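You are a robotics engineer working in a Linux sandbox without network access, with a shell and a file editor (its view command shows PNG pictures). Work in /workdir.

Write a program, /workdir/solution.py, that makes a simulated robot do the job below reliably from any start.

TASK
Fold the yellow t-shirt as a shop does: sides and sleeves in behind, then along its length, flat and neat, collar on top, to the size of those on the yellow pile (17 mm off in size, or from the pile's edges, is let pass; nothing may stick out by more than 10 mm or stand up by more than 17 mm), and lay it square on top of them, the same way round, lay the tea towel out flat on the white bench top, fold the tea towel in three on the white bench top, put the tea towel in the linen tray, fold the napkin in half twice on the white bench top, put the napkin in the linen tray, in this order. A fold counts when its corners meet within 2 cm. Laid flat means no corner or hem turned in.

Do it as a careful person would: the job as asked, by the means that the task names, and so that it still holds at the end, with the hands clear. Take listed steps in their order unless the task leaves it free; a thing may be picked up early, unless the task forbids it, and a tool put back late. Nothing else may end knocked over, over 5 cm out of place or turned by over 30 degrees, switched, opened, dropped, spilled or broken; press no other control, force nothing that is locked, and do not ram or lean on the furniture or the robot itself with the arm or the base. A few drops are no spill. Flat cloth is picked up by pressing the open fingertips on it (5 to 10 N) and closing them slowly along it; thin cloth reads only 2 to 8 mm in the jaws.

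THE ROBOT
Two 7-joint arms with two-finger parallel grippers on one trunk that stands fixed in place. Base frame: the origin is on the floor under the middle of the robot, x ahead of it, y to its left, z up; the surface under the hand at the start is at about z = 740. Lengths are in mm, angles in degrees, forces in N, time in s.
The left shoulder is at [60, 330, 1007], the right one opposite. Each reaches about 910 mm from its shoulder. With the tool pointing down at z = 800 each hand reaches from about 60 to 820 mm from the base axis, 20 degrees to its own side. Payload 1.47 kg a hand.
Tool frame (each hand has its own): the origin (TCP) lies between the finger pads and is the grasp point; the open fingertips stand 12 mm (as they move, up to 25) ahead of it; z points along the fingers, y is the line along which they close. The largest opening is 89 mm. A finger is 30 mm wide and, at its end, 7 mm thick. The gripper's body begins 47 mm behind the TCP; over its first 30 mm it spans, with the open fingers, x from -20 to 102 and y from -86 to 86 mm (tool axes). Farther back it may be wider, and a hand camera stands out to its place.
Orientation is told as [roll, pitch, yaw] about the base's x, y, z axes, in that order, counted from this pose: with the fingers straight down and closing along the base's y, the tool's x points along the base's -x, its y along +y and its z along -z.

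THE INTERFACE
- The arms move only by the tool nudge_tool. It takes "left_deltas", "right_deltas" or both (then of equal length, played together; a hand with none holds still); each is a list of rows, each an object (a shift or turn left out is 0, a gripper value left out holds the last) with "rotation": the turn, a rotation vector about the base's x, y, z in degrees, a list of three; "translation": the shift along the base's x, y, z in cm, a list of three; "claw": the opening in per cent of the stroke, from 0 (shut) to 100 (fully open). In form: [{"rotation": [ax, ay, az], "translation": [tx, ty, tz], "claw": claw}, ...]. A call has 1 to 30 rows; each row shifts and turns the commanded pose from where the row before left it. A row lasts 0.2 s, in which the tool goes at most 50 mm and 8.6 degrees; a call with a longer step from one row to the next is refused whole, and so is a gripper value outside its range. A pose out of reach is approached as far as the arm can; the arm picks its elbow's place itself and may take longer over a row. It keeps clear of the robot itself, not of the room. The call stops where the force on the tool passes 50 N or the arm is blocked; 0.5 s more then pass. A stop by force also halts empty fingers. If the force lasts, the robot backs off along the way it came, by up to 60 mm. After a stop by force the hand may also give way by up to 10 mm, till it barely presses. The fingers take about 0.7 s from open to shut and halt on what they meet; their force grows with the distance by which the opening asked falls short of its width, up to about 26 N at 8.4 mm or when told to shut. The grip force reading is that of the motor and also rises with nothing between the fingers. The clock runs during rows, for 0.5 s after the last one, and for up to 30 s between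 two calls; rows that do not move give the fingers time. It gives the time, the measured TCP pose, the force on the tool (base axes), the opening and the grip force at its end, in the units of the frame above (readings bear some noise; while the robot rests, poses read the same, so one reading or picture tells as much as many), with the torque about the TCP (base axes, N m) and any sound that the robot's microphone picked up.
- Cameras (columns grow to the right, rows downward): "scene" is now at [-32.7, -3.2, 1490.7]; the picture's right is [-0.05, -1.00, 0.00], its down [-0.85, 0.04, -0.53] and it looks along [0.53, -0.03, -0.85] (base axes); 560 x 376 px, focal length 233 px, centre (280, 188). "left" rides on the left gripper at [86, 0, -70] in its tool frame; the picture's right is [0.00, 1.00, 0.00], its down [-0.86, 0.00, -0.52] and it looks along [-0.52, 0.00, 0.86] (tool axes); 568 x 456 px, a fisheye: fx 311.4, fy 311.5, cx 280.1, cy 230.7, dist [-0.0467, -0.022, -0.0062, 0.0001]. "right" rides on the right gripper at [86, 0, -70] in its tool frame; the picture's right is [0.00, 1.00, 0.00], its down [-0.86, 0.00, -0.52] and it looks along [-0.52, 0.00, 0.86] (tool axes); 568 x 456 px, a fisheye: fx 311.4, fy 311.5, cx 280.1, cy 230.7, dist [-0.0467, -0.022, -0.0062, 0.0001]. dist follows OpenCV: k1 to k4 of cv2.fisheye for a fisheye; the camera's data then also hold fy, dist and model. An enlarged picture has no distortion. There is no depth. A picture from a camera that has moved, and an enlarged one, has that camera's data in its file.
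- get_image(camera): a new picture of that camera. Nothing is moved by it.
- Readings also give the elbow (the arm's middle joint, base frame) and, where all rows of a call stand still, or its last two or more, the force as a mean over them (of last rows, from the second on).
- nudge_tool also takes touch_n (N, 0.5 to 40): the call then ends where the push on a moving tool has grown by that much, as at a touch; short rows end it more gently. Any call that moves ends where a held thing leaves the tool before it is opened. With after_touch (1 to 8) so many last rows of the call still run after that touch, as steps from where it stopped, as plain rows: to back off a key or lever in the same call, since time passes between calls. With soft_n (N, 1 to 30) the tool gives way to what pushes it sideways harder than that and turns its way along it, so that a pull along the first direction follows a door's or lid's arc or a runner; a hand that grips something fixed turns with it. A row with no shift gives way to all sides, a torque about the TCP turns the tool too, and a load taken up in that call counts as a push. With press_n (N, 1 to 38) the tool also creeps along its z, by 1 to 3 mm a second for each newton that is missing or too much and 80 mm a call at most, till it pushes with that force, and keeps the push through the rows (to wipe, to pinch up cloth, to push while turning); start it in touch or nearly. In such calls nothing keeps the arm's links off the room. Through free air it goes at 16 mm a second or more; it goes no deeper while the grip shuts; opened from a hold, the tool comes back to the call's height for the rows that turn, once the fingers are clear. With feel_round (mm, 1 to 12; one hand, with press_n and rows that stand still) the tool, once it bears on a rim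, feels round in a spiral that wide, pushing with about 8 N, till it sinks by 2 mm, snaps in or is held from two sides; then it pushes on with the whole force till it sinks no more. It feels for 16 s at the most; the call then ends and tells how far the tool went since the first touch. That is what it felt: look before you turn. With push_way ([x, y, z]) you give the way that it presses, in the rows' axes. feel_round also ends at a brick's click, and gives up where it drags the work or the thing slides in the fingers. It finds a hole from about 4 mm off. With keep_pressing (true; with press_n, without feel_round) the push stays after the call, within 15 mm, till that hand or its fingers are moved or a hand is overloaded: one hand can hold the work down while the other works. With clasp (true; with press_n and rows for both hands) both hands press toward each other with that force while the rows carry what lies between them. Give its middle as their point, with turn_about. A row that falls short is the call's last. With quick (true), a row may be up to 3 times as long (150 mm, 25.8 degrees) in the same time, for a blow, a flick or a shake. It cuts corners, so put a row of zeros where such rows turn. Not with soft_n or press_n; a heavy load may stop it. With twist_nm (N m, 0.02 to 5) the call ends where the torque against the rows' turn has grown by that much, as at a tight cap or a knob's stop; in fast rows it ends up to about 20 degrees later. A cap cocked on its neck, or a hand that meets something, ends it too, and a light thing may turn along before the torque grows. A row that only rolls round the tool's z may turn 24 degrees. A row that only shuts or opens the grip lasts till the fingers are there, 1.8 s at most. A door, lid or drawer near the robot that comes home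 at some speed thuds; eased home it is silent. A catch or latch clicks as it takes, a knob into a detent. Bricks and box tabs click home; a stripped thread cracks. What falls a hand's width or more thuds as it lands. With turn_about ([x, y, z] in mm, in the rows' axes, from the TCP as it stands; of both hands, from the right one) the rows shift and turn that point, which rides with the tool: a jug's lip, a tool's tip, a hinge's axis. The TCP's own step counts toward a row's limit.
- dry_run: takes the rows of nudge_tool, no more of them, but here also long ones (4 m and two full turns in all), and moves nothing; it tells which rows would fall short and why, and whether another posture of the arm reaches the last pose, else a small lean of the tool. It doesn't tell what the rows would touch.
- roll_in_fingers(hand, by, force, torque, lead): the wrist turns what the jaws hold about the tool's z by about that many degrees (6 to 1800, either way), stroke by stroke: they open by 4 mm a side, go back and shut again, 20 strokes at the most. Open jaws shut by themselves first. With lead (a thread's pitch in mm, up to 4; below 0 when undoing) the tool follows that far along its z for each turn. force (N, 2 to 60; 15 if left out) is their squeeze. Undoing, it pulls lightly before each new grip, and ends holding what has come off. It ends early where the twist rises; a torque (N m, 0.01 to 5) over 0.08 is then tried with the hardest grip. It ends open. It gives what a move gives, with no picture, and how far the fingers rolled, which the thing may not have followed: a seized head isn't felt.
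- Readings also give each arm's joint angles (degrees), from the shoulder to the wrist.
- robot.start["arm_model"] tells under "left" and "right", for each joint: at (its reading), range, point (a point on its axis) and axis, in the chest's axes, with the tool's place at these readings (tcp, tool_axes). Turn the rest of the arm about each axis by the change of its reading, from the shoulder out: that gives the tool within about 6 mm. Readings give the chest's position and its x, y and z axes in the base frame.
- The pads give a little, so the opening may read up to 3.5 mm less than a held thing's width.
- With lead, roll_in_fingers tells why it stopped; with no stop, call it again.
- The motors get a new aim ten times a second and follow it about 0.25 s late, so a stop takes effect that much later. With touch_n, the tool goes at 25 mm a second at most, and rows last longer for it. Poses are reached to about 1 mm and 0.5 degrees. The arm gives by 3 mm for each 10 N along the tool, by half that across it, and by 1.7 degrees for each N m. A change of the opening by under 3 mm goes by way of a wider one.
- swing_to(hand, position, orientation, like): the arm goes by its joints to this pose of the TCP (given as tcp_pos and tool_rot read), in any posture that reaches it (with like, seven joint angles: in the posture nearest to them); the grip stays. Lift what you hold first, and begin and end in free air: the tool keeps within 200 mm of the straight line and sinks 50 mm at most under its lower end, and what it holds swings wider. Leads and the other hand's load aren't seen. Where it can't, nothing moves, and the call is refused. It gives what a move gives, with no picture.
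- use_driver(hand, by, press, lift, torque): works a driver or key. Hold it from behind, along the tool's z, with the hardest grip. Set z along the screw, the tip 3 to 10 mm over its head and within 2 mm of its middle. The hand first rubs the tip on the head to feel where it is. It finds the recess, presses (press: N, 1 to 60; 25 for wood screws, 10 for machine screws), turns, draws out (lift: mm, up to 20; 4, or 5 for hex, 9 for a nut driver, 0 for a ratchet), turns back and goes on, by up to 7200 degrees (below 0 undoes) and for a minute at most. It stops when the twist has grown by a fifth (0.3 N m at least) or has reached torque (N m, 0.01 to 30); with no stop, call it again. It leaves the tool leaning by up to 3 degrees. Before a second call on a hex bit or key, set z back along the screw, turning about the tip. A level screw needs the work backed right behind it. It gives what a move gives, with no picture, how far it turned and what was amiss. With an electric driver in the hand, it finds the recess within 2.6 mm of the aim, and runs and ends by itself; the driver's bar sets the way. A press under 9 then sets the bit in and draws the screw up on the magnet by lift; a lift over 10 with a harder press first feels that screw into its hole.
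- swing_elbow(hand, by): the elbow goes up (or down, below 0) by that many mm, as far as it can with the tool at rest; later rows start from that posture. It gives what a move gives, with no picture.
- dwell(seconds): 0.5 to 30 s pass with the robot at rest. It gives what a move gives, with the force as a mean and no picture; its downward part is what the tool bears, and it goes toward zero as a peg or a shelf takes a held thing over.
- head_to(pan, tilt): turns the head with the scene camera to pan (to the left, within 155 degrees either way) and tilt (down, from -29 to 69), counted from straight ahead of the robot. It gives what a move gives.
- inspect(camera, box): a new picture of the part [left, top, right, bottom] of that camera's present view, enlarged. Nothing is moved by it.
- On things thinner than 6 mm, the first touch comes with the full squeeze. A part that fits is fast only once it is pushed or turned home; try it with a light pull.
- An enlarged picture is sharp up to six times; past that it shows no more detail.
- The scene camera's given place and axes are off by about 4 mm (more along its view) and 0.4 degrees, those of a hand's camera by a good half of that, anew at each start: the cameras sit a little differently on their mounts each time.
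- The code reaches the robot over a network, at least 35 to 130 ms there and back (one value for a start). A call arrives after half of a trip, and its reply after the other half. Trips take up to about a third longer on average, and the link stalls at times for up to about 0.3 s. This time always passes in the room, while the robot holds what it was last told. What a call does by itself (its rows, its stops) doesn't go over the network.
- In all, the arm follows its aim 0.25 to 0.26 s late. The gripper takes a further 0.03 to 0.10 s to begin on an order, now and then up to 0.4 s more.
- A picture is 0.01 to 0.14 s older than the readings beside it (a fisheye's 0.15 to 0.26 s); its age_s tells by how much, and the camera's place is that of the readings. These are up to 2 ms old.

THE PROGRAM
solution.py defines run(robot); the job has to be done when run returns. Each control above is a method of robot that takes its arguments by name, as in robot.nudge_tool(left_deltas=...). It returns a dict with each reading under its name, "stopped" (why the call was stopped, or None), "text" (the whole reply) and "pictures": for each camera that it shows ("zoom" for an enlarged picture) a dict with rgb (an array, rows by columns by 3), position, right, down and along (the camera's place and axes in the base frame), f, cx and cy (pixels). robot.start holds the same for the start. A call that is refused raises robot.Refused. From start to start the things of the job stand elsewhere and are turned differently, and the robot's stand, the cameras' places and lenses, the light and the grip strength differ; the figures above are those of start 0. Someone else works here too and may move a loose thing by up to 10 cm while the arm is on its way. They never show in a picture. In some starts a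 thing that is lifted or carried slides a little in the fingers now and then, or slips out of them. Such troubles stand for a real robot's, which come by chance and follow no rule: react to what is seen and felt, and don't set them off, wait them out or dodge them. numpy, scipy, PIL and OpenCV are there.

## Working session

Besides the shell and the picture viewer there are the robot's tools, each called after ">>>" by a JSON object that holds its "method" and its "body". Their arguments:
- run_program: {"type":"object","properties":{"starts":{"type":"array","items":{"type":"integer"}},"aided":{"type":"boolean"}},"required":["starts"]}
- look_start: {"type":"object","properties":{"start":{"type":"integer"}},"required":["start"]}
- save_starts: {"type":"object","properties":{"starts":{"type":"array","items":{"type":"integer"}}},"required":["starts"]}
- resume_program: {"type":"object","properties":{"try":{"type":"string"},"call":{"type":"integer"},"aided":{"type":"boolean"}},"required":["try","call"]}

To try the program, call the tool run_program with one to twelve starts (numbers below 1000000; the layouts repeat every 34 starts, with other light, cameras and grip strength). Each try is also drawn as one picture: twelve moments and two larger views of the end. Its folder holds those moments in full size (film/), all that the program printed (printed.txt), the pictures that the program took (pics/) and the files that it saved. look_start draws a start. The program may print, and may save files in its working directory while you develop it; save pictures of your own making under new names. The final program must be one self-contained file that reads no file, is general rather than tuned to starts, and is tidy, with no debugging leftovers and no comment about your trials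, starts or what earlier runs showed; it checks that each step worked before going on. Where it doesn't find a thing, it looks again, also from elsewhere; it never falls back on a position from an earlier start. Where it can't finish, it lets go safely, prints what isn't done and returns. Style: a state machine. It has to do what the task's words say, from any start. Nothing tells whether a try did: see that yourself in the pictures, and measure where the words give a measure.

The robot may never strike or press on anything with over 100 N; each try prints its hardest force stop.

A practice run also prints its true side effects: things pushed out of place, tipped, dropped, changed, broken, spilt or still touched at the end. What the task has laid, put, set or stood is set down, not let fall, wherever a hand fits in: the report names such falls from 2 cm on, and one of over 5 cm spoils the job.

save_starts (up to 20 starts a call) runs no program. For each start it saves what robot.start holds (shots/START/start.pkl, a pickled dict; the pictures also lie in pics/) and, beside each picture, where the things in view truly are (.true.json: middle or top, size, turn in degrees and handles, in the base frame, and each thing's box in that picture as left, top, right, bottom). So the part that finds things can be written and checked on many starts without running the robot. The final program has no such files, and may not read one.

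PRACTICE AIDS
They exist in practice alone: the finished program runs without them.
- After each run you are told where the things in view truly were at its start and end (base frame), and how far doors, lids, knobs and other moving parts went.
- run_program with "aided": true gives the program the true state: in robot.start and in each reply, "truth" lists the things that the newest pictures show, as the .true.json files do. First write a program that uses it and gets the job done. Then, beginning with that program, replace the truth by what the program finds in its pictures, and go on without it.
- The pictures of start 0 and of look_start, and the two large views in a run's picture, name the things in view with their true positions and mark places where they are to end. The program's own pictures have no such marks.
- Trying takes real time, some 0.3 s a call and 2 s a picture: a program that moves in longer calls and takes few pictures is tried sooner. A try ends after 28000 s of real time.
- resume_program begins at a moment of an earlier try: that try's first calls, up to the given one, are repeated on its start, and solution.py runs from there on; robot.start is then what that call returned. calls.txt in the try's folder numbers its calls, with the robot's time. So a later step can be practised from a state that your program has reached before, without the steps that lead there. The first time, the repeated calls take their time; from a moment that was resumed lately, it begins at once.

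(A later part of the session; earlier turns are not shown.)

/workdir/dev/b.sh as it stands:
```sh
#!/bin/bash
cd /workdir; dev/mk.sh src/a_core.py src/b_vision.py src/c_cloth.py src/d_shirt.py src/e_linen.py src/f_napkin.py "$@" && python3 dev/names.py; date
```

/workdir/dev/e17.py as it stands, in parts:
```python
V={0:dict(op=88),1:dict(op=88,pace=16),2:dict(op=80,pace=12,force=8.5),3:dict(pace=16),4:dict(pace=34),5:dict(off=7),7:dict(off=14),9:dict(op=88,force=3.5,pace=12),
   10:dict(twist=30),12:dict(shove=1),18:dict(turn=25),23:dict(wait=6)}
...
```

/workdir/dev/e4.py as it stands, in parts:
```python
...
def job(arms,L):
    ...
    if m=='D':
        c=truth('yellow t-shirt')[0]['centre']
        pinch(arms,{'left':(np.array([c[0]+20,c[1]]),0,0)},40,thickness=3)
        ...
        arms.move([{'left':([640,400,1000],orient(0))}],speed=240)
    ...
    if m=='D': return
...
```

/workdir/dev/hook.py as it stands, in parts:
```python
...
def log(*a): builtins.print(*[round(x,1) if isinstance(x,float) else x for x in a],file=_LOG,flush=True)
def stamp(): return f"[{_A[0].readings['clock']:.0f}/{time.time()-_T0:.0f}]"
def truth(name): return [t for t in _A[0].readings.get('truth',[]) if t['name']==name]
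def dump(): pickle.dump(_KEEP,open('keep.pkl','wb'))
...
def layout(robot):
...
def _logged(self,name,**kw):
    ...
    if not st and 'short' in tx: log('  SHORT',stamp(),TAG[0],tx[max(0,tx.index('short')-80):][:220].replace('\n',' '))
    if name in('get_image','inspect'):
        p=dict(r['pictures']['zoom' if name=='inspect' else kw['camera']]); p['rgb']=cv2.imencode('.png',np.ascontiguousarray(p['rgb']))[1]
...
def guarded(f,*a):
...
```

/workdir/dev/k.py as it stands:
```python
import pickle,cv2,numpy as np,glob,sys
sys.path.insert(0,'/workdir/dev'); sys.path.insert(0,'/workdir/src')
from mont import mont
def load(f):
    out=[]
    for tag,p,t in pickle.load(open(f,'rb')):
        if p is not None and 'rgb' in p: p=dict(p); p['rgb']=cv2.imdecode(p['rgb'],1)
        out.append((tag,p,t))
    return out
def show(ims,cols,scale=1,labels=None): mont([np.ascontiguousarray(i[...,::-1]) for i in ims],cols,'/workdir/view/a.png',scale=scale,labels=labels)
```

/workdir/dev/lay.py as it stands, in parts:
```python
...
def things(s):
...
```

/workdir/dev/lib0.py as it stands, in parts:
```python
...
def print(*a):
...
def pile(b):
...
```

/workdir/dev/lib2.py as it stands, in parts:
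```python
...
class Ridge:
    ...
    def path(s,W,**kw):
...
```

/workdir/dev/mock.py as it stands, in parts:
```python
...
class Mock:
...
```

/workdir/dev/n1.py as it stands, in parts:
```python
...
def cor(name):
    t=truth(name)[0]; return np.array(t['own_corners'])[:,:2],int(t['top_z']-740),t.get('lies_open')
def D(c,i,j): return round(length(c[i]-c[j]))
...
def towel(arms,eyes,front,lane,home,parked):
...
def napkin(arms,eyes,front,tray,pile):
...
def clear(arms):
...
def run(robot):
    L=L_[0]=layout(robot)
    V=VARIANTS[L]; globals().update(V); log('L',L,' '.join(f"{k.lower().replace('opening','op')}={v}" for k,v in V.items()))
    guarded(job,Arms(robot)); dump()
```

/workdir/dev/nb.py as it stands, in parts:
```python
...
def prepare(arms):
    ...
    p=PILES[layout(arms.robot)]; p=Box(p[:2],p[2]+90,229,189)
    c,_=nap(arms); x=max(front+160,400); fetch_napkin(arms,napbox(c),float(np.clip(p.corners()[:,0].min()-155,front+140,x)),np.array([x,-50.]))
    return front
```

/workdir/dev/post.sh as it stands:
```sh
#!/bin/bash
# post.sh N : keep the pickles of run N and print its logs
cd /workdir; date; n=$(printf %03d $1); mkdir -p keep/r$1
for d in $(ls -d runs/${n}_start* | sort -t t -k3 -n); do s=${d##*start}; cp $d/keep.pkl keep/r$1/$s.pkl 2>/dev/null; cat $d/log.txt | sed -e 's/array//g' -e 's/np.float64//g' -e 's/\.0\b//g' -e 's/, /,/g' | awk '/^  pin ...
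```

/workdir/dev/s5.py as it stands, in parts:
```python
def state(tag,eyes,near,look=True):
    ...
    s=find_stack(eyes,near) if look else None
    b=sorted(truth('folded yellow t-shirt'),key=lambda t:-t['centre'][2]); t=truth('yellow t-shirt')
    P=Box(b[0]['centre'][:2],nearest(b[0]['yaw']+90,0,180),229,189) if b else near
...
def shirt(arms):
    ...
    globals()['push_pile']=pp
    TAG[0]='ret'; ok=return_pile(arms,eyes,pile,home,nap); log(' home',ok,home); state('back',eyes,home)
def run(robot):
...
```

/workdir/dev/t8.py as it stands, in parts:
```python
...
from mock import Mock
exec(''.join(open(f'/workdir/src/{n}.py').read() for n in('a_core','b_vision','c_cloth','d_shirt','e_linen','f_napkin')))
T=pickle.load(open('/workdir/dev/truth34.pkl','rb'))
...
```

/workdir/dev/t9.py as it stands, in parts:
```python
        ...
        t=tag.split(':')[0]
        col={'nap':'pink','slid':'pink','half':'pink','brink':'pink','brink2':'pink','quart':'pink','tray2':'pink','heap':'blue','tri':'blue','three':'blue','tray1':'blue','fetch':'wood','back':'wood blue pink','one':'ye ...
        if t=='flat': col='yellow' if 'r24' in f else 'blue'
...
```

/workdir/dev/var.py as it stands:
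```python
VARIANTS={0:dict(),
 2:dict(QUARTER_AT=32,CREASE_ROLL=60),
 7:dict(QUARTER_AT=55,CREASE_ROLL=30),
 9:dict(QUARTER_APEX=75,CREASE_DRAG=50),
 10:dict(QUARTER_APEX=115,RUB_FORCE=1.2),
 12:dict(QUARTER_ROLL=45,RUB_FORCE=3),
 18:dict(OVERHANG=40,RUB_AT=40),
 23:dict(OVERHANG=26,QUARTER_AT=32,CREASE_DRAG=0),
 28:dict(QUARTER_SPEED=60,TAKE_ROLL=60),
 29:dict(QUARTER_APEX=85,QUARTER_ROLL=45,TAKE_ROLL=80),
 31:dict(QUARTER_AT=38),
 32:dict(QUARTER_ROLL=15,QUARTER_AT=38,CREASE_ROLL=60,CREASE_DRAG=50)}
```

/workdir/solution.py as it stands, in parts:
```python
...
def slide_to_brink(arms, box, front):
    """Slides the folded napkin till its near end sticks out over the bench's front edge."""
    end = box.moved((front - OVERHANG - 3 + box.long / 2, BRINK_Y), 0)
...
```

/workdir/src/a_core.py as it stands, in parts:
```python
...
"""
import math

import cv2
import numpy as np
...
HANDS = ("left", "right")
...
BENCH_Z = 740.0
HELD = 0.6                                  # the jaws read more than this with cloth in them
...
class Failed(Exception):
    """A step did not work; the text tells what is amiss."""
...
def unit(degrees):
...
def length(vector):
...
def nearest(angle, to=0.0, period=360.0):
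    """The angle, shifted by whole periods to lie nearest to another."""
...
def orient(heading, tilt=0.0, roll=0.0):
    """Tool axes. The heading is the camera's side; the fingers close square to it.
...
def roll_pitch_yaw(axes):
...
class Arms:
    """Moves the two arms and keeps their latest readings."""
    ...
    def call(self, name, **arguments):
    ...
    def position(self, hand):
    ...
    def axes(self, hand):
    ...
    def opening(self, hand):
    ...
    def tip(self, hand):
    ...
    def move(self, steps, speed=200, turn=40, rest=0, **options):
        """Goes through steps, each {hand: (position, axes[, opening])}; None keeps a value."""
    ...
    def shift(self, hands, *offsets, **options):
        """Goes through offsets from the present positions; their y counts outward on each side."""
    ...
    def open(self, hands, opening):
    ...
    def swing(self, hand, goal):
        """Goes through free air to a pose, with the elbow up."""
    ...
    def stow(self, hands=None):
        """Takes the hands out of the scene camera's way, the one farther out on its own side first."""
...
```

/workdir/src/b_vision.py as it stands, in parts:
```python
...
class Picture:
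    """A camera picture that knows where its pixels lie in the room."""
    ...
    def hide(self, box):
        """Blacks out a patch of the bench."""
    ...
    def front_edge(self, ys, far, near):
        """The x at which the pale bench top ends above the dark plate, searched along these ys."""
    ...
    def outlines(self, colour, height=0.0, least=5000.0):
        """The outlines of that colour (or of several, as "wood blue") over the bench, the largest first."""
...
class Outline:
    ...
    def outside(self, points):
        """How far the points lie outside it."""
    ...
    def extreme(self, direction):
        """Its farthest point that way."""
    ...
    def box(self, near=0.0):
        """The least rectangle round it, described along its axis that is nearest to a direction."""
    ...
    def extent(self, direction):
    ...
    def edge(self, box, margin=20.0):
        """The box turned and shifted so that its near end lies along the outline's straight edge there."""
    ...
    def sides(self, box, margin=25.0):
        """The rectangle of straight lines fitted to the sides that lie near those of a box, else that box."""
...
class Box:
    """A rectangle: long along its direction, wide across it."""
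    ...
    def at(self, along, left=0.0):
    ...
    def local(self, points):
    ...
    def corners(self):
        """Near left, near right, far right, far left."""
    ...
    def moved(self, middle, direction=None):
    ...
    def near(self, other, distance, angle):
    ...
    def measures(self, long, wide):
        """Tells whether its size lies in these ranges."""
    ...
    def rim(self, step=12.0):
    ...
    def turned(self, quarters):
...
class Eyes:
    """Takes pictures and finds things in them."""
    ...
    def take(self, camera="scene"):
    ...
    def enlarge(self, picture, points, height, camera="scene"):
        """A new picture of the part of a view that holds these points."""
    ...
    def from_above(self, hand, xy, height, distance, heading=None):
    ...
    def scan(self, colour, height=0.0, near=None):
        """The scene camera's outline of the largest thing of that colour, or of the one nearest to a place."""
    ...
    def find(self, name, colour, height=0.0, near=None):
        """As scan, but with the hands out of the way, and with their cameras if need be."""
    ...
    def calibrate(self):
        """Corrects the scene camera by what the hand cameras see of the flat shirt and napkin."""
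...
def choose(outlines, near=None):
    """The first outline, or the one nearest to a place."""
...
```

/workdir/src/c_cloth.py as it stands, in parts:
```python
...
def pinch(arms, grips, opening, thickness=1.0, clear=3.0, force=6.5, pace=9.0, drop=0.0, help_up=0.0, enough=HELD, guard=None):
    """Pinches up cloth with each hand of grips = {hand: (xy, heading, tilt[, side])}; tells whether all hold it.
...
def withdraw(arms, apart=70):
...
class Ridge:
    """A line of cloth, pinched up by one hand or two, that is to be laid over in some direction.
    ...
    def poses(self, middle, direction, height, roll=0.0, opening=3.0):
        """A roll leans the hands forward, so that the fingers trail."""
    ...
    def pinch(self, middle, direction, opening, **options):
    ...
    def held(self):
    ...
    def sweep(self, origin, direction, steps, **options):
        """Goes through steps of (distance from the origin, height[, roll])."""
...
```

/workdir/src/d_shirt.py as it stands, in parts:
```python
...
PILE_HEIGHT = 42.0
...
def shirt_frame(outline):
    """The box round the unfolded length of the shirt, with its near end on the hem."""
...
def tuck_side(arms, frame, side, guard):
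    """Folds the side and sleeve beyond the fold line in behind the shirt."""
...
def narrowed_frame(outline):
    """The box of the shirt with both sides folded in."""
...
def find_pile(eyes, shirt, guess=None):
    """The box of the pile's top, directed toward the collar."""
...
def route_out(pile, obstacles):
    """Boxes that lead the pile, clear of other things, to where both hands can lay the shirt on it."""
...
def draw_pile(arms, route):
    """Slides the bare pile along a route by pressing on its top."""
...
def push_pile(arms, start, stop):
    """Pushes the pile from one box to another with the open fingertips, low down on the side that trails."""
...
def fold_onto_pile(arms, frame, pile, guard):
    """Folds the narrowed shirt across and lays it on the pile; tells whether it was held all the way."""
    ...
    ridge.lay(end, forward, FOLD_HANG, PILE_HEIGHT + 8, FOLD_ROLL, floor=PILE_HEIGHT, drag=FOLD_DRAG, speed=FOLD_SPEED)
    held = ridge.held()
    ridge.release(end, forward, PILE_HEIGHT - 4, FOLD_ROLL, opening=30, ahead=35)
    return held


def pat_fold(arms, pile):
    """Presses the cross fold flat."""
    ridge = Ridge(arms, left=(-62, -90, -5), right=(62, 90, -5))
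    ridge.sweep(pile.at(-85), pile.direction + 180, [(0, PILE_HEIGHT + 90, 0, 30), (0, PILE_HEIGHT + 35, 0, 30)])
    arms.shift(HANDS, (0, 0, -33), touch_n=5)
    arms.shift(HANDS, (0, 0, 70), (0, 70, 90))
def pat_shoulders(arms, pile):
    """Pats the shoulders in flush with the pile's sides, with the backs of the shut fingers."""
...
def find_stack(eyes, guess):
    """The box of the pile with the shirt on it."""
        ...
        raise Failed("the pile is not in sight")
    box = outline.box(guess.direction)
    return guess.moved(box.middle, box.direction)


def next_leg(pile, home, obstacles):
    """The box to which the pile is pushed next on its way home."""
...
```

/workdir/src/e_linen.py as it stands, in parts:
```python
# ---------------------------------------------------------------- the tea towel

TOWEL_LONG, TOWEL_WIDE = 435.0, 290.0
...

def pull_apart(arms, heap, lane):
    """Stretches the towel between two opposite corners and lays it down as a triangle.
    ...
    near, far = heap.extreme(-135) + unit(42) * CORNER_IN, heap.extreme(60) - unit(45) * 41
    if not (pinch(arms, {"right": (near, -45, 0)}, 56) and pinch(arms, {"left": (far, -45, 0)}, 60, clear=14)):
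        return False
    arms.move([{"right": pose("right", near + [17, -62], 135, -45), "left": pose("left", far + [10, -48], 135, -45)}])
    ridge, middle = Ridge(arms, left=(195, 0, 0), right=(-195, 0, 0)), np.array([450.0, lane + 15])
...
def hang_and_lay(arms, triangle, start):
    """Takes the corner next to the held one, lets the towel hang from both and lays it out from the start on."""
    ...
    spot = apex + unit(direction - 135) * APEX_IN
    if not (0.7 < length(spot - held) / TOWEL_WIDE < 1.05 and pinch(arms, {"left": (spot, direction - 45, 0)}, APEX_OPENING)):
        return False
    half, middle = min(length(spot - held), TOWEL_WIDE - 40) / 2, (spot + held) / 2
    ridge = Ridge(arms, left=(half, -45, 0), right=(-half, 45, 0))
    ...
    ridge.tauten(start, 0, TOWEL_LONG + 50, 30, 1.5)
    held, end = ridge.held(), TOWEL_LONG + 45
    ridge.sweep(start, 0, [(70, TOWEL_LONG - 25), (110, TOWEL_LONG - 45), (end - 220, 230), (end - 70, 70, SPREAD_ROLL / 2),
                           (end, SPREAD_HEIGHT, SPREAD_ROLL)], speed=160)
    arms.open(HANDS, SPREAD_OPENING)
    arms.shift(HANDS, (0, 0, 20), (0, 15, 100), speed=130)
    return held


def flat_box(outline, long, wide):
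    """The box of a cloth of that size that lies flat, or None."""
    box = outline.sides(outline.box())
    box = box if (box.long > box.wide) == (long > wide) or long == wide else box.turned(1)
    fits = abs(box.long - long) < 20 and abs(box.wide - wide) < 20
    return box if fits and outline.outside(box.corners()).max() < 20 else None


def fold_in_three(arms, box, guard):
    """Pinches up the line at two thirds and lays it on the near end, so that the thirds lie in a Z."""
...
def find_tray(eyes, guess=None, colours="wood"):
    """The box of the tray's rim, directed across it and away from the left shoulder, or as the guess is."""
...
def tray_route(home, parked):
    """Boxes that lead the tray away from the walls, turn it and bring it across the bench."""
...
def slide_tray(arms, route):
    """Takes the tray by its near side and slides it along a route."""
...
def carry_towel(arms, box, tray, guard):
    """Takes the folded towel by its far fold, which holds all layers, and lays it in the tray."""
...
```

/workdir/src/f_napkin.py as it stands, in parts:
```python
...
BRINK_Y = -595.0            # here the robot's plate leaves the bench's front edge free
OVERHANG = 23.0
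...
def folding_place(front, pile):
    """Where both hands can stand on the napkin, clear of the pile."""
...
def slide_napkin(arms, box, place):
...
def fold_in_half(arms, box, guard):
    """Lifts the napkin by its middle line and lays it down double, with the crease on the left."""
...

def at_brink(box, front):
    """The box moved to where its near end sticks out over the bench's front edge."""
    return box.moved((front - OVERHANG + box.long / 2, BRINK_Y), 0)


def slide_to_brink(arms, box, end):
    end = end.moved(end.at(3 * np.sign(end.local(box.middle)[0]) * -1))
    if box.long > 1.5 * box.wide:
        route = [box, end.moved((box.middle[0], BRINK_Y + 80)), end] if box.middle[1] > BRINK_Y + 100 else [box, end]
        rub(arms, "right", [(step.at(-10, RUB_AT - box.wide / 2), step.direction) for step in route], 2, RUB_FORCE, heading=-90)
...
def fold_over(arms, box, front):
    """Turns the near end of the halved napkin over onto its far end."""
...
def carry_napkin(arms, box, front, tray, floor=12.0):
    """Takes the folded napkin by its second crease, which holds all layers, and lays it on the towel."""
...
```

```bash
cd /workdir; python3 - <<'E'
def sub(f,a,b):
    s=open(f).read(); assert s.count(a)==1,(f,a[:60],s.count(a)); open(f,'w').write(s.replace(a,b))
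A,B,C,Dd,Ee,F=[f'src/{n}.py' for n in('a_core','b_vision','c_cloth','d_shirt','e_linen','f_napkin')]
sub(A,'import math\n','import math\nfrom collections import namedtuple\n')
sub(Dd,'''    box = outline.box(guess.direction)
    return guess.moved(box.middle, box.direction)
''','''    return outline.box(guess.direction)
''')
sub(Dd,'''    ridge.sweep(pile.at(-85), pile.direction + 180, [(0, PILE_HEIGHT + 90, 0, 30), (0, PILE_HEIGHT + 35, 0, 30)])
''','''    for hand, goal in ridge.poses(pile.at(-85), pile.direction + 180, PILE_HEIGHT + 110).items():
        arms.swing(hand, goal)
    arms.move([{hand: (*goal, 30) for hand, goal in ridge.poses(pile.at(-85), pile.direction + 180, PILE_HEIGHT + 35, 0, 30).items()}])
''')
sub(F,'''def slide_to_brink(arms, box, end):
    end = end.moved(end.at(3 * np.sign(end.local(box.middle)[0]) * -1))
''','''def slide_to_brink(arms, box, end):
    """Slides the folded napkin to that box, with the hand going a little farther as the cloth lags."""
    end = end.moved(end.at(-3 * np.sign(box.middle[0] - end.middle[0])))
''')
sub(F,'''def at_brink(box, front):
    """The box moved to where its near end sticks out over the bench's front edge."""
    return box.moved((front - OVERHANG + box.long / 2, BRINK_Y), 0)
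''','''def find_folded(eyes, xy, height, front=None):
    """The box of the folded napkin; given the front edge, only of its part on the bench."""
    picture = eyes.from_above("right", xy, height, 300)
    if front is not None:
        picture.hide(Box((front - 97, xy[1]), 0, 200, 500))
    outline = choose(picture.outlines("pink", height, 2500), xy) or eyes.find("napkin", "pink", height)
    return outline.sides(outline.box())
''')
sub(Ee,'''def pull_apart(''','''def towel_lane(napkin, tray, pile):
    """The y along which the towel is laid out, clear of the other things."""
    return max(min(max(60.0, napkin.extreme(90)[1] + 265), tray.corners()[:, 1].min() - 215), pile.corners()[:, 1].max() + 195)


def pull_apart(''')
sub(Ee,'''    if not (pinch(arms, {"right": (near, -45, 0)}, 56) and pinch(arms, {"left": (far, -45, 0)}, 60, clear=14)):
        return False
''','''    if not (pinch(arms, {"right": (near, -45, 0)}, 56) and pinch(arms, {"left": (far, -45, 0)}, 60, clear=14)):
        raise Failed("a corner of the tea towel was not caught")
''')
sub(Ee,'''    held = ridge.held()
    arms.open(["left"], 45)
    arms.shift(["left"], (0, 0, 130))
    arms.stow(["left"])
    return held
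''','''    if not ridge.held():
        raise Failed("the tea towel has slipped")
    arms.open(["left"], 45)
    arms.shift(["left"], (0, 0, 130))
    arms.stow(["left"])
''')
sub(Ee,'''APEX_OPENING)):
        return False
''','''APEX_OPENING)):
        raise Failed("the tea towel's second corner was not caught")
''')
sub(Ee,'''    held, end = ridge.held(), TOWEL_LONG + 45
''','''    end = TOWEL_LONG + 45
''')
sub(Ee,'''    arms.shift(HANDS, (0, 0, 20), (0, 15, 100), speed=130)
    return held
''','''    arms.shift(HANDS, (0, 0, 20), (0, 15, 100), speed=130)
''')
sub(Ee,'''    box = box if (box.long > box.wide) == (long > wide) or long == wide else box.turned(1)
    fits = abs(box.long - long) < 20 and abs(box.wide - wide) < 20
    return box if fits and outline.outside(box.corners()).max() < 20 else None
''','''    fits = box.measures((long - 20, long + 20), (wide - 20, wide + 20))
    return box if fits and outline.outside(box.corners()).max() < 20 else None
''')
E
cat > src/g_job.py <<'E'
# ---------------------------------------------------------------- the state machine

Step = namedtuple("Step", "tries then again task")      # again: the state that follows a failed try
PLAN = {
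    "survey": Step(2, "tuck_left", "survey", "look over the bench"),
    "tuck_left": Step(3, "tuck_right", "tuck_left", "fold the t-shirt's left side in"),
    "tuck_right": Step(3, "fetch_pile", "tuck_right", "fold the t-shirt's right side in"),
    "fetch_pile": Step(2, "fold_shirt", "fetch_pile", "draw the pile near"),
    "fold_shirt": Step(2, "pat_shirt", "fold_shirt", "fold the t-shirt across onto the pile"),
    "pat_shirt": Step(2, "return_pile", "pat_shirt", "square the t-shirt on the pile"),
    "return_pile": Step(2, "spread_towel", "return_pile", "put the pile back"),
    "spread_towel": Step(6, "fold_towel", "spread_towel", "lay the tea towel out flat"),
    "fold_towel": Step(3, "fetch_tray", "spread_towel", "fold the tea towel in three"),
    "fetch_tray": Step(3, "stow_towel", "fetch_tray", "draw the tray near"),
    "stow_towel": Step(2, "fetch_napkin", "stow_towel", "put the tea towel in the tray"),
    "fetch_napkin": Step(5, "halve_napkin", "fetch_napkin", "draw the napkin near"),
    "halve_napkin": Step(3, "quarter_napkin", "fetch_napkin", "fold the napkin in half"),
    "quarter_napkin": Step(3, "stow_napkin", "quarter_napkin", "fold the napkin in half again"),
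    "stow_napkin": Step(3, "return_tray", "stow_napkin", "put the napkin in the tray"),
    "return_tray": Step(3, None, "return_tray", "put the tray back"),
}
PUTTING_BACK = ("return_pile", "return_tray")


class Job:
    """Each state looks, acts and checks its work, and raises Failed where that did not do."""

    def __init__(self, robot):
        self.arms = Arms(robot)
        self.eyes = Eyes(self.arms)
        self.troubles = (Failed, robot.Refused, ValueError, cv2.error)
        self.state, self.given_up = "survey", False
        self.tries = dict.fromkeys(PLAN, 0)
        self.undone, self.flaws = set(PLAN) - set(PUTTING_BACK), []
        self.front = self.body = self.lane = None
        self.shirt = self.pile = self.pile_home = self.towel = self.tray = self.tray_home = self.napkin = None

    def run(self):
        try:
            while self.state:
                self.state = self.advance()
            self.arms.stow()
        except (Halted, *self.troubles) as trouble:
            print(f"Stopped: {trouble}.")
        undone = [step.task for state, step in PLAN.items() if state in self.undone]
        print(f"Not done: {'; '.join(undone)}." if undone else "All steps are done.")
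        for flaw in self.flaws:
            print(f"Not neat: {flaw}.")

    def advance(self):
        """Tries the present state once and names the next. After giving up, only moved things are put back."""
        step = PLAN[self.state]
        self.tries[self.state] += 1
        try:
            getattr(self, self.state)()
            self.undone.discard(self.state)
            following = step.then
        except self.troubles as trouble:
            print(f"Trying to {step.task}: {trouble}.")
            self.let_go()
            following = step.again
            self.given_up |= not (self.may_try(self.state) and self.may_try(following))
        if self.given_up:
            return next((state for state in PUTTING_BACK if state in self.undone and self.may_try(state)), None)
        return following

    def may_try(self, state):
        return self.tries[state] < PLAN[state].tries

    def let_go(self):
        """Sets down what the hands still hold, and lifts them clear."""
        arms = self.arms
        holding = [hand for hand in HANDS if HELD <= arms.opening(hand) < 16]
        if holding:
            height = min(arms.tip(hand)[2] for hand in holding) - BENCH_Z
            arms.shift(holding, (0, 0, min(0, 80 - height)))
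            arms.shift(holding, (0, 0, -np.clip(height - 8, 0, 72)), touch_n=4)
            arms.open(holding, 40)
        for hand in HANDS:
            arms.shift([hand], (0, 0, max(0, BENCH_Z + 150 - arms.position(hand)[2])))

    def guard(self, name, colour, box):
        return self.eyes.guard(name, colour, box) if self.tries[self.state] == 1 else None

    def note(self, neat, flaw):
        if not neat:
            self.flaws.append(flaw)

    def survey(self):
        self.arms.stow()
        self.arms.call("head_to", pan=0, tilt=58)
        self.eyes.calibrate()
        self.body = shirt_frame(self.eyes.find("t-shirt", "yellow", 2)).wide
        rough = self.eyes.take().front_edge(np.linspace(-90, 90, 13), 430, 100)
        picture = self.eyes.from_above("right", np.array([rough + 110, BRINK_Y]), 0, 300)
        self.front = picture.front_edge(np.linspace(-470, -420, 11), rough + 40, rough - 30)

    # ---- the t-shirt

    def tuck(self, side):
        before = shirt_frame(self.eyes.find("t-shirt", "yellow", 3 - side))
        if not before.measures((400, 500), (self.body - 25, self.body + 25) if side > 0 else (215, self.body)):
            raise Failed("the t-shirt does not lie straight")
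        frame = Box(before.at(0, (self.body - before.wide) / 2), before.direction, before.long, self.body)
        tuck_side(self.arms, frame, side, self.guard("t-shirt", "yellow", frame))
        if shirt_frame(self.eyes.find("t-shirt", "yellow", 5)).wide > before.wide - 35:
            raise Failed("the side is not folded in")

    def tuck_left(self):
        self.tuck(1)

    def tuck_right(self):
        self.tuck(-1)

    def fetch_pile(self):
        """Draws the pile to where both hands reach over it."""
        if self.pile_home is None:
            self.shirt = narrowed_frame(self.eyes.find("t-shirt", "yellow", 7))
        obstacles = np.r_[self.eyes.find("napkin", "pink").points[::4], self.shirt.rim(5)]
        self.pile = find_pile(self.eyes, self.shirt, self.pile)
        self.pile_home = self.pile_home or self.pile
        self.undone.add("return_pile")
        route = route_out(self.pile, obstacles)
        for _ in range(2):
            draw_pile(self.arms, route)
            self.pile = find_pile(self.eyes, self.shirt, route[-1])
            if self.pile.near(route[-1], 12, 5):
                return
            route = [self.pile, route[-1]]
        if not self.pile.near(route[-1], 35, 14):
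            raise Failed("the pile has not followed the hand")

    def fold_shirt(self):
        seen, known = narrowed_frame(self.eyes.find("t-shirt", "yellow", 7, self.shirt.middle)), self.shirt
        if seen.measures((known.long - 10, known.long + 10), (known.wide - 10, known.wide + 10)):
            self.shirt = seen
        if not fold_onto_pile(self.arms, self.shirt, self.pile, self.guard("t-shirt", "yellow", self.shirt)):
            raise Failed("the t-shirt was not held")
        withdraw(self.arms)
        if not find_stack(self.eyes, self.pile).measures((190, 300), (150, 280)):
            raise Failed("the t-shirt does not lie on the pile")

    def pat_shirt(self):
        self.arms.stow()
        pat_fold(self.arms, self.pile)
        pat_shoulders(self.arms, self.pile)
        self.arms.stow(["left"])
        stack = find_stack(self.eyes, self.pile)
        self.note(stack.long < self.pile.long + 25 and stack.wide < self.pile.wide + 25,
                  f"the t-shirt and its pile measure {stack.long:.0f} by {stack.wide:.0f} mm")

    def return_pile(self):
        obstacles = self.eyes.find("napkin", "pink").points[::4]
        for _ in range(7):
            leg = next_leg(self.pile, self.pile_home, obstacles)
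            if leg is None or self.pile.near(self.pile_home, 30, 16):
                break
            push_pile(self.arms, self.pile, leg)
            stack = find_stack(self.eyes, leg)
            self.pile = leg.moved(stack.middle, stack.direction)
        if not self.pile.near(self.pile_home, 44, 26):
            raise Failed("the pile is not back in its place")

    # ---- the tea towel

    def spread_towel(self):
        if self.lane is None:
            self.tray = find_tray(self.eyes)
            self.lane = towel_lane(self.eyes.find("napkin", "pink"), self.tray, self.pile)
        pull_apart(self.arms, self.eyes.find("tea towel", "blue", 5), self.lane)
        triangle = self.eyes.scan("blue", 2)
        if triangle is None:
            raise Failed("the tea towel is not in sight")
        hang_and_lay(self.arms, triangle, np.array([max(280, self.front + 10), self.lane]))
        self.towel = flat_box(self.eyes.find("tea towel", "blue", 1), TOWEL_LONG, TOWEL_WIDE)
        if self.towel is None:
            raise Failed("the tea towel does not lie flat")

    def find_towel(self):
        outline = self.eyes.find("tea towel", "blue", 5)
        self.towel = outline.sides(outline.box())
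        if not self.towel.measures((125, 172), (270, 315)):
            raise Failed("the tea towel does not lie folded in three")

    def fold_towel(self):
        fold_in_three(self.arms, self.towel, self.guard("tea towel", "blue", self.towel))
        self.find_towel()

    def parking_place(self):
        return self.tray.moved((max(self.front + 430, 670, self.towel.corners()[:, 0].max() + 145), self.lane), 0)

    def fetch_tray(self):
        """Slides the tray to where both hands reach into it."""
        self.tray = find_tray(self.eyes, self.tray)
        self.tray_home = self.tray_home or self.tray
        self.undone.add("return_tray")
        place = self.parking_place()
        slide_tray(self.arms, tray_route(self.tray, place))
        self.tray = find_tray(self.eyes, place)
        if not self.tray.near(place, 35, 12):
            raise Failed("the tray has not followed the hand")

    def seen_in_tray(self, name, colour):
        """The box of a cloth that has been laid in the tray."""
        outline = choose(self.eyes.from_above("left", self.tray.middle, 15, 330).outlines(colour, 15, 2500), self.tray.middle)
        if outline is None or (np.abs(self.tray.local(outline.middle)) > [60, 110]).any():
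            raise Failed(f"the {name} is not in the tray")
        self.note((np.abs(self.tray.local(outline.points)) < [self.tray.long / 2 + 5, self.tray.wide / 2 + 5]).all(),
                  f"the {name} hangs over the tray's rim")
        return outline.box(self.tray.direction)

    def stow_towel(self):
        self.find_towel()
        carry_towel(self.arms, self.towel, self.tray, self.guard("tea towel", "blue", self.towel))
        self.note(self.seen_in_tray("tea towel", "blue").measures((120, 180), (265, 320)), "the tea towel's folds have shifted")

    # ---- the napkin

    def fetch_napkin(self):
        place = folding_place(self.front, self.pile)
        for slides_left in (2, 1, 0):
            outline = self.eyes.find("napkin", "pink")
            self.napkin = outline.sides(outline.box())
            if self.napkin.near(place, 30, 10):
                return
            if slides_left:
                slide_napkin(self.arms, self.napkin, place)
        raise Failed("the napkin has not followed the hand")

    def halve_napkin(self):
        fold_in_half(self.arms, self.napkin, self.guard("napkin", "pink", self.napkin))
        self.napkin = find_folded(self.eyes, self.napkin.middle + [0, 20], 2)
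        if not self.napkin.measures((235, 295), (70, 160)):
            raise Failed("the napkin does not lie folded in half")

    def bring_to_brink(self, height):
        """Slides the folded napkin till its near end sticks out over the bench's front edge."""
        long = self.napkin.long
        place = self.napkin.moved((self.front - OVERHANG + long / 2, BRINK_Y), 0)
        for _ in range(3):
            if self.tries[self.state] == 1 or not self.napkin.near(place, 4, 4):
                slide_to_brink(self.arms, self.napkin, place)
            seen = find_folded(self.eyes, place.middle, height, self.front)
            self.napkin = Box(seen.at((seen.long - long) / 2), seen.direction, long, seen.wide)
            if self.napkin.near(place, 40, 9) and abs(self.napkin.middle[0] - place.middle[0]) < 9:
                return
        raise Failed("the napkin does not stick out over the bench's edge")

    def quarter_napkin(self):
        self.bring_to_brink(2)
        fold_over(self.arms, self.napkin, self.front)
        quarter = find_folded(self.eyes, self.napkin.at(self.napkin.long / 4), 8)
        if quarter.long > 0.8 * self.napkin.long:
            raise Failed("the napkin's end has not been turned over")
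        self.napkin = quarter

    def stow_napkin(self):
        self.bring_to_brink(8)
        carry_napkin(self.arms, self.napkin, self.front, self.tray)
        self.arms.stow(["right"])
        self.note(self.seen_in_tray("napkin", "pink").measures((95, 155), (105, 165)), "the napkin's folds have shifted")

    def return_tray(self):
        self.arms.stow()
        self.tray = find_tray(self.eyes, self.tray, "wood blue pink")
        slide_tray(self.arms, [self.tray] + tray_route(self.tray_home, self.parking_place())[-2::-1])
        self.tray = find_tray(self.eyes, self.tray_home, "wood blue pink")
        if not self.tray.near(self.tray_home, 35, 20):
            raise Failed("the tray is not back in its place")


def run(robot):
    Job(robot).run()
E
cat dev/mk.sh dev/t8.py; dev/b.sh src/g_job.py; python3 dev/names.py x
```

```text
#!/bin/bash
cd /workdir; cat "$@" > solution.py; python3 -m py_compile solution.py && echo built
import sys,pickle; sys.path.insert(0,'/workdir/dev')
from mock import Mock
exec(''.join(open(f'/workdir/src/{n}.py').read() for n in('a_core','b_vision','c_cloth','d_shirt','e_linen','f_napkin')))
T=pickle.load(open('/workdir/dev/truth34.pkl','rb'))
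for L in (0,22,27,31):
    m=Mock(globals()); a=Arms(m); front=T[L]['white bench top']['top'][0]-370; x=max(front+160,400)
    c=np.array(T[L]['napkin']['own_corners'])[:,:2]; b=Box(c.mean(0),np.mean([nearest(bearing(c[(j+1)%4]-c[j]),0,90) for j in range(4)]),270,270)
    p=np.array([front+145,-270.]); slide_napkin(a,b,p); b=b.moved(p,0); fold_in_half(a,b); b=Box(p+[0,20],0,270,110); slide_to_brink(a,b,front)
    b=b.moved((front-32+135,-595)); fold_over(a,b,front); b=Box((front+170,-595),0,135,110); slide_to_brink(a,b,front); b=b.moved((front-32+67,-595)); carry_napkin(a,b,front,Box((x+270,60),0,210,350))
    print(L,m.clock)
built
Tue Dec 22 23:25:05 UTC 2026
unused ['run']
```

```bash
cd /workdir; python3 - <<'E'
def sub(f,a,b):
    s=open(f).read(); assert s.count(a)==1,(f,a[:60],s.count(a)); open(f,'w').write(s.replace(a,b))
G='src/g_job.py'
sub(G,'if self.tries[self.state] == 1 or not self.napkin.near(place, 4, 4):','if not self.napkin.near(place, 4, 4):')
sub(G,'''        if self.pile_home is None:
            self.shirt = narrowed_frame(self.eyes.find("t-shirt", "yellow", 7))
        obstacles = np.r_[self.eyes.find("napkin", "pink").points[::4], self.shirt.rim(5)]
        self.pile = find_pile(self.eyes, self.shirt, self.pile)
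''','''        outline = self.eyes.find("t-shirt", "yellow", 7)
        self.shirt = self.shirt or narrowed_frame(outline)
        obstacles = np.r_[self.eyes.find("napkin", "pink").points[::4], outline.points[::4]]
        shirt = outline.extent(self.shirt.direction)
        self.pile = find_pile(self.eyes, shirt, self.pile)
''')
sub(G,'self.pile = find_pile(self.eyes, self.shirt, route[-1])','self.pile = find_pile(self.eyes, shirt, route[-1])')
E
cat > dev/j.py <<'E'
# ---- dev: the whole job with logs
import base64
def D(c,i,j): return round(length(c[i]-c[j]))
def spread(c): return max(D(c,i,j) for i in range(4) for j in range(4))
def I(x): return np.round(x).astype(int).tolist()
def cor(name):
    t=truth(name)
    if not t: return np.zeros((4,2)),0,None
    t=t[0]; return np.array(t['own_corners'])[:,:2],int(t['top_z']-740),t.get('lies_open')
NCALL=[0]; SNAP=[]; _c2=Arms.call
def _counted(self,name,**kw):
    NCALL[0]+=1; return _c2(self,name,**kw)
Arms.call=_counted
def print(*a): log('  >>',*a); builtins.print(*a)
def true_pile():
    b=sorted(truth('folded yellow t-shirt'),key=lambda t:-t['centre'][2])
    return Box(b[0]['centre'][:2],nearest(b[0]['yaw']+90,0,180),229,189) if b else None
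_fs=find_stack; LAST={}
def find_stack(*a): LAST['stack']=_fs(*a); return LAST['stack']
_sf=shirt_frame
def shirt_frame(*a): LAST['frame']=_sf(*a); return LAST['frame']
_cn=np.count_nonzero
def describe(j,s):
    if s=='survey':
        t=[t for _,p,tr in _KEEP if p and tr for t in tr if t['name']=='white bench top']
        return f"body {j.body:.0f} front {j.front:.0f}"+(f" err {j.front-t[0]['top'][0]+378:.0f}" if t else '')
    if s.startswith('tuck'): return LAST.get('frame')
    if s=='fetch_pile': return j.shirt,j.pile_home,j.pile
    if s in('fold_shirt','pat_shirt'):
        t=truth('yellow t-shirt'); P=true_pile() or j.pile; k=LAST.get('stack')
        return (k and f"{k.long:.0f}x{k.wide:.0f}",)+((I(P.local(np.array(t[0]['corners'])[:,:2])),'top',round(t[0]['top_z']-782)) if t else ())
    if s=='return_pile': return I(j.pile.middle-j.pile_home.middle),round(j.pile.direction-j.pile_home.direction)
    if s in('spread_towel','fold_towel','stow_towel'):
        c,top,op=cor('tea towel'); b=j.tray if s=='stow_towel' else j.towel
        if b is None: return top,op
        return (b,op,top) if s=='spread_towel' else (b,I(b.local(c)),'top',top)
    if s=='fetch_tray': return j.tray
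    if s=='return_tray': return I(j.tray.middle-j.tray_home.middle),'nap',spread(cor('napkin')[0])
    c,top,op=cor('napkin')
    if s=='fetch_napkin': return j.napkin,[D(c,i,(i+1)%4) for i in range(4)]
    if s=='halve_napkin': return j.napkin,'gaps',sorted(D(c,a,b) for a in range(4) for b in range(a))[:2],'top',top
    b=j.tray if s=='stow_napkin' else j.napkin
    return b,'SPREAD',spread(c),I(b.local(c)),'top',top
_adv=Job.advance
def advance(self):
    s=self.state; TAG[0]=s
    SNAP.append((s,NCALL[0],{k:(('B',v.middle.tolist(),v.direction,v.long,v.wide) if isinstance(v,Box) else v) for k,v in vars(self).items() if k not in('arms','eyes','troubles')},self.eyes.error.tolist()))
    SNAP[-1]=pickle.loads(pickle.dumps(SNAP[-1])); pickle.dump(SNAP,open('snap.pkl','wb'))
    n=_adv(self)
    try: d=describe(self,s)
    except Exception as e: d=repr(e)
    log(' ',s.replace('_napkin','_n').replace('_towel','_t'),stamp(),*(d if isinstance(d,tuple) else (d,)))
    if s==STOP_AFTER and n!=s and n!=PLAN[s].again: return None
    return n
Job.advance=advance
_bb=Job.bring_to_brink
def bring_to_brink(self,h):
    try: _bb(self,h)
    finally: c=cor('napkin')[0]; log('   brink',self.napkin,'over %.0f'%(self.front-self.napkin.at(-self.napkin.long/2)[0]),I(self.napkin.local(c)))
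Job.bring_to_brink=bring_to_brink
def away(arms):
    arms.call('get_image',camera='scene'); c=truth('yellow t-shirt')[0]['centre']
    pinch(arms,{'right':(np.array([c[0]+20,c[1]]),0,0)},40,thickness=3)
    arms.move([{'right':([c[0],c[1],1100],)},{'right':([760,-560,1080],orient(0,40))},{'right':([840,-660,850],)}],speed=240); arms.open(['right'],60)
    arms.move([{'right':([640,-480,1000],orient(0))}],speed=240)
MODE='full'; STOP_AFTER=None; RESUME=None
def restore(j,snap):
    s,n,attrs,err=snap; NCALL[0]=n; j.eyes.error=np.array(err)
    for k,v in attrs.items(): setattr(j,k,Box(*v[1:]) if isinstance(v,tuple) and v and v[0]=='B' else v)
def prepare(j):
    if MODE=='full': return
    TAG[0]='survey'
    if MODE=='linen': j.survey()
    else: j.arms.stow(); j.arms.call('head_to',pan=0,tilt=58); j.eyes.take(); j.front=truth('white bench top')[0]['top'][0]-379
    j.arms.stow(); j.eyes.take(); j.pile=true_pile() or Box((750,-330),0,229,189); j.state='spread_towel' if MODE=='linen' else 'fetch_napkin'
    if MODE=='linen': away(j.arms)
    j.undone-=set(list(PLAN)[:list(PLAN).index(j.state)])
def run(robot):
    j=Job(robot); _A[0]=j.arms
    if RESUME: restore(j,RESUME)
    else:
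        L=layout(robot); V=VARIANTS.get(L,{}); globals().update(V); log('L',L,' '.join(f"{k.lower().replace('opening','op')}={v}" for k,v in V.items()))
        guarded(prepare,j)
    guarded(j.run); dump()
E
cat > dev/t8.py <<'E'
import sys,pickle; sys.path.insert(0,'/workdir/dev')
from mock import Mock
exec(''.join(open(f'/workdir/src/{n}.py').read() for n in('a_core','b_vision','c_cloth','d_shirt','e_linen','f_napkin')))
for front,lane in ((187,60),(187,130),(287,60),(287,130)):
    m=Mock(globals()); a=Arms(m); print(front,lane)
    p=folding_place(front,Box((750,-330),0,229,189)); slide_napkin(a,Box((400,-500),10,270,270),p); fold_in_half(a,p,None); b=Box(p.middle+[0,20],0,270,110); e=b.moved((front-23+135,-595)); slide_to_brink(a,b,e)
    fold_over(a,e,front); b=Box((front+170,-595),0,135,110); e=b.moved((front-23+67,-595)); slide_to_brink(a,b,e); t=Box((max(670,front+430),lane),0,210,350)
    carry_napkin(a,e,front,t); print(a.position('right').round(),roll_pitch_yaw(a.axes('right')).round(), roll_pitch_yaw(Ridge(a,right=(0,90,0)).poses(t.at(0,90),-90,150,40)['right'][1]).round())
    a.stow(); carry_towel(a,Box((430,lane),0,147,295),t,None); fold_in_three(a,Box((580,lane),0,435,290),None); pat_fold(a,Box((650,-200),0,220,180))
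E
python3 dev/t8.py; echo 'VARIANTS={}' > dev/var.py; dev/b.sh src/g_job.py dev/hook.py dev/j.py dev/var.py
```

```text
187 60
[670. -56. 876.] [-20.   0. 180.] [-40.   0. 180.]
187 130
[670.  14. 876.] [-20.   0. 180.] [-45.   6. 180.]
   ! fold_in_three near left [374. 253. 791.]
   ! release near left [368. 253. 776.]
287 60
[717. -56. 876.] [ -20.    0. -180.] [-46.   8. 180.]
287 130
[716.  14. 878.] [-22.   4. 180.] [-55.  17. 178.]
   ! fold_in_three near left [374. 253. 791.]
   ! release near left [368. 253. 776.]
built
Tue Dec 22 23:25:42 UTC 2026
```

```bash
cd /workdir; cat > dev/z1.py <<'E'
def shot(eyes,tag,b):
    TAG[0]=tag; s=Picture(_SC[0]); eyes.enlarge(s,Box(b.at(-110),0,300,380).corners(),20); c,top,op=cor('tea towel'); log(tag,stamp(),I(b.local(c)+[b.long/2,0]),top,[I(eyes.arms.readings[h+'_ft_force']) for h in HANDS])
_SC=[0]
def zfold(arms):
    eyes=Eyes(arms); _SC[0]=eyes.take().data; box=Box((576,59),0.1,434,286)
    toward, end = box.direction + 180, box.at(-box.long / 2); grip=box.wide/2-22
    ridge = Ridge(arms, left=(-grip, -90, 0), right=(grip, 90, 0)); shot(eyes,'a',box)
    for i,part in enumerate(PATH):
        ridge.sweep(end,toward,part,speed=SPEED); shot(eyes,'b%d'%i,box)
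    e,h,r=PATH[-1][-1]; e=end+unit(toward)*e
    arms.move([{hand:(*goal,24) for hand,goal in ridge.poses(e,toward,h-1,r,24).items()}],rest=2); shot(eyes,'c',box)
    for hand in HANDS: eyes.take(hand)
    ridge.sweep(e,toward,[(25,h+19,r,24),(32,h+89,r/2,24)],speed=180); shot(eyes,'d',box)
def run(robot): guarded(zfold,Arms(robot)); dump()
E
cat > dev/var.py <<'E'
SPEED=130; PATH=[[(-278,50),(-170,60),(-70,88,15)],[(-30,44,30)],[(-18,6,30)]]
E
dev/b.sh src/g_job.py dev/hook.py dev/j.py dev/z1.py dev/var.py
```

```text
built
undefined VARIANTS in run
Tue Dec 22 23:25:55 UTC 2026
```

>>> {"method": "resume_program", "body": {"try": "028_start2", "call": 75, "aided": true}}

```text
start 2: the program ran to its end; ended at 165 s after 14 calls; force stops 0; side effects: ew towel is still touched; picture: runs/034_start2/film.png
truly, at the start (base frame, mm): yellow t-shirt middle [456.0, 70.0, 742.0], its own corners (two of the hem, then the upper outer ends) [[224.0, 237.0, 742.0], [225.0, -96.0, 742.0], [571.0, -182.0, 743.0], [571.0, 323.0, 743.0]], the middle of its top edge [659.0, 70.0, 742.0], 100% lying open; tea towel middle [357.0, 433.0, 758.0], its own corners [[300.0, 500.0, 741.0], [387.0, 568.0, 752.0], [407.0, 317.0, 741.0], [280.0, 305.0, 741.0]], 28% lying open; white bench top top [565.0, 70.0, 740.0], turned 90.0 degrees; tray top [704.0, 574.0, 745.0], turned -97.0 degrees; napkin middle [363.0, -372.0, 740.0], its own corners [[196.0, -280.0, 740.0], [271.0, -539.0, 740.0], [530.0, -464.0, 740.0], [455.0, -205.0, 740.0]], 100% lying open; linen tray middle [704.0, 574.0, 755.0], turned -97.0 degrees; folded yellow t-shirt middle [754.0, -271.0, 771.0], turned -101.0 degrees; folded yellow t-shirt middle [761.0, -266.0, 750.0], turned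 -104.0 degrees
truly, at the end (base frame, mm): yellow t-shirt middle [843.0, -628.0, 774.0], its own corners (two of the hem, then the upper outer ends) [[775.0, -565.0, 742.0], [777.0, -615.0, 741.0], [817.0, -645.0, 741.0], [822.0, -544.0, 741.0]], the middle of its top edge [902.0, -699.0, 742.0], 18% lying open; tea towel middle [436.0, 88.0, 746.0], its own corners [[382.0, -30.0, 741.0], [416.0, 261.0, 741.0], [503.0, 210.0, 761.0], [494.0, -66.0, 741.0]], 37% lying open; white bench top top [565.0, 70.0, 740.0], turned 90.0 degrees; tray top [704.0, 574.0, 745.0], turned -97.0 degrees; napkin middle [363.0, -372.0, 740.0], its own corners [[196.0, -280.0, 740.0], [271.0, -539.0, 740.0], [530.0, -464.0, 740.0], [455.0, -205.0, 740.0]], 100% lying open
```

```bash
cd /workdir; dev/post.sh 34; echo; python3 dev/w.py r34 4 0.95 'a:sz,b0:sz,b1:sz,b2:sz,c:sz,c:l,c:r,d:sz'
```

```text
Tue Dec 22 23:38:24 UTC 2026

a [153/527] [[28,-89],[57,203],[440,148],[414,-133]] 26 [[0,1,3],[1,1,2]]
b0 [157/542] [[27,-89],[57,202],[145,150],[134,-124]] 109 [[0,-1,0],[1,0,0]]
b1 [161/557] [[27,-89],[57,202],[144,151],[134,-125]] 67 [[0,0,-2],[0,0,0]]
  SHORT [162/560] b1 ached as far as the arm can: row 1 (row 1: the arm would meet the robot's body; short by 10 mm and 0 degrees) right_tcp_pos: [370.7,-62.4,791.1] right_tool_rot: [-29.8,0.2,90] right_ft_force: [-0.2,0.3,0.2] r
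b2 [162/562] [[24,-88],[57,202],[144,151],[134,-125]] 58 [[0,0,0],[0,0,0]]
  SHORT [163/568] b2 ached as far as the arm can: row 1 (row 1: the arm would meet the robot's body; short by 28 mm and 0 degrees) right_tcp_pos: [365.2,-62.9,776.2] right_tool_rot: [-30.3,-0.2,90] right_ft_force: [0.7,-0.3,0.2] 
c [163/569] [[23,-89],[57,202],[144,151],[135,-125]] 51 [[1,1,0],[1,0,0]]
  SHORT [164/578] c ached as far as the arm can: row 1 (row 1: the arm would meet the robot's body; short by 32 mm and 0 degrees) right_tcp_pos: [339.5,-62.7,796.7] right_tool_rot: [-29.9,-0.1,90.3] right_ft_force: [-0.7,0.7,-0.2]
d [164/580] [[23,-89],[57,202],[144,151],[135,-125]] 51 [[0,0,-1],[-1,1,0]]
```

View /workdir/view/a.png

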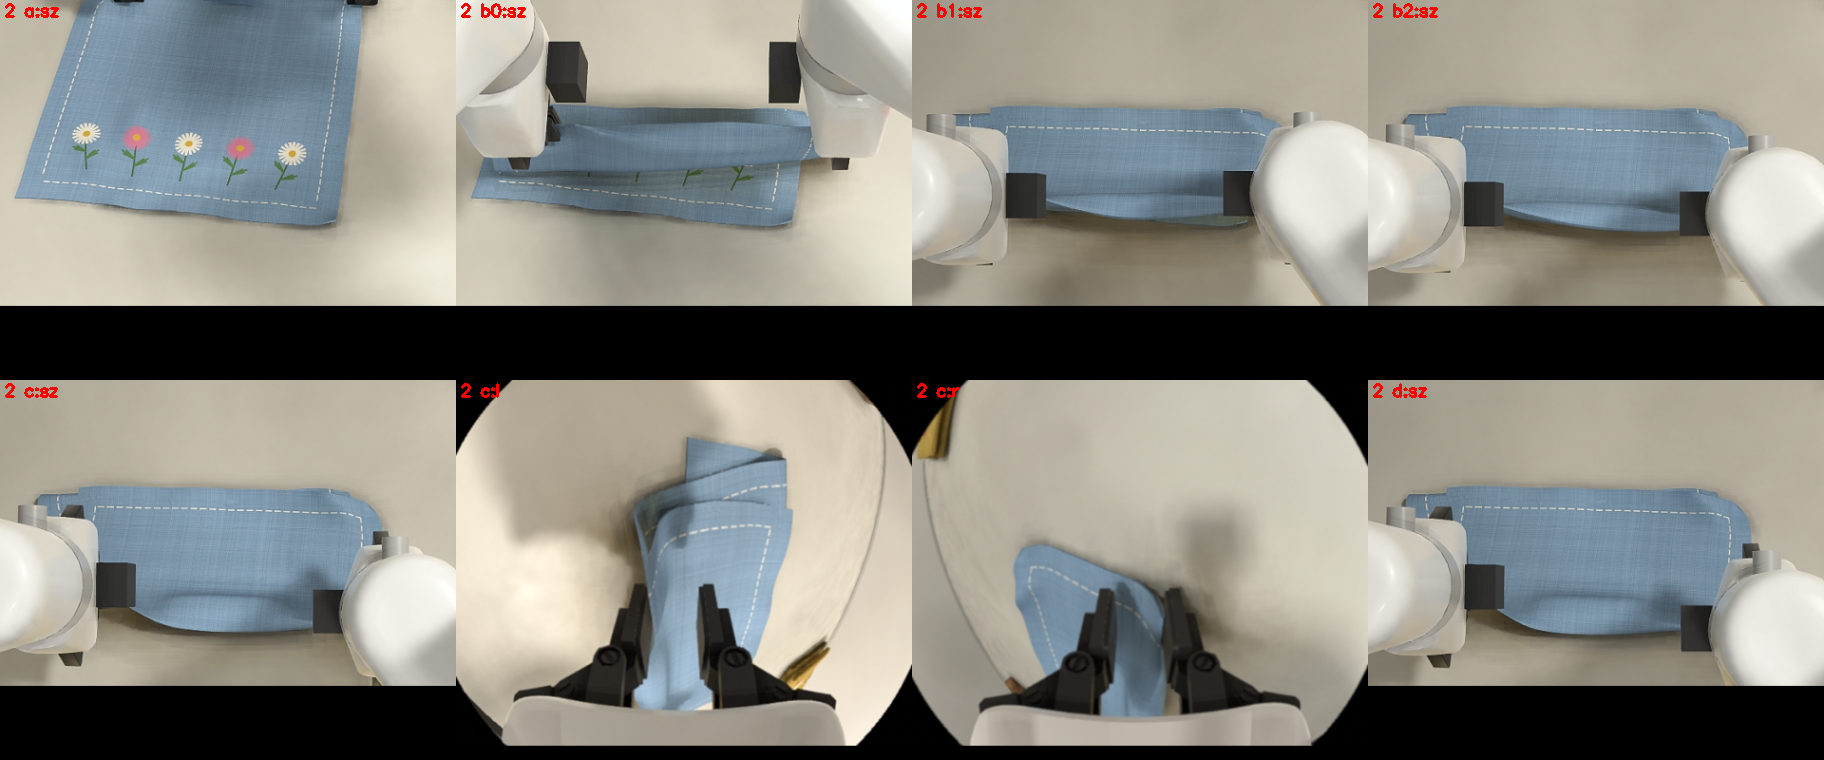

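```bash
cd /workdir; python3 - <<'E'
import sys; sys.path.insert(0,'/workdir/dev')
from k import *
ims=[];labs=[]
for r,s in(('r28',2),('r28',26),('r26',26),('r26',2),('r28',0),('r26',15)):
    p=[p for t,p,_ in load(f'keep/{r}/{s}.pkl') if t=='three:sz'][0]; im=p['rgb']; h,w=im.shape[:2]
    g=cv2.GaussianBlur(im,(0,0),1.0); lab=cv2.cvtColor(g,cv2.COLOR_RGB2LAB); lab[...,0]=cv2.createCLAHE(3,(2,2)).apply(lab[...,0]); im=cv2.cvtColor(lab,cv2.COLOR_LAB2RGB)
    im=cv2.resize(im,(640,int(640*h/w)))[60:400]; ims.append(im); labs.append(f'{r} {s}')
show(ims,3,0.9,labs)
E
```

```text
(no output)
```

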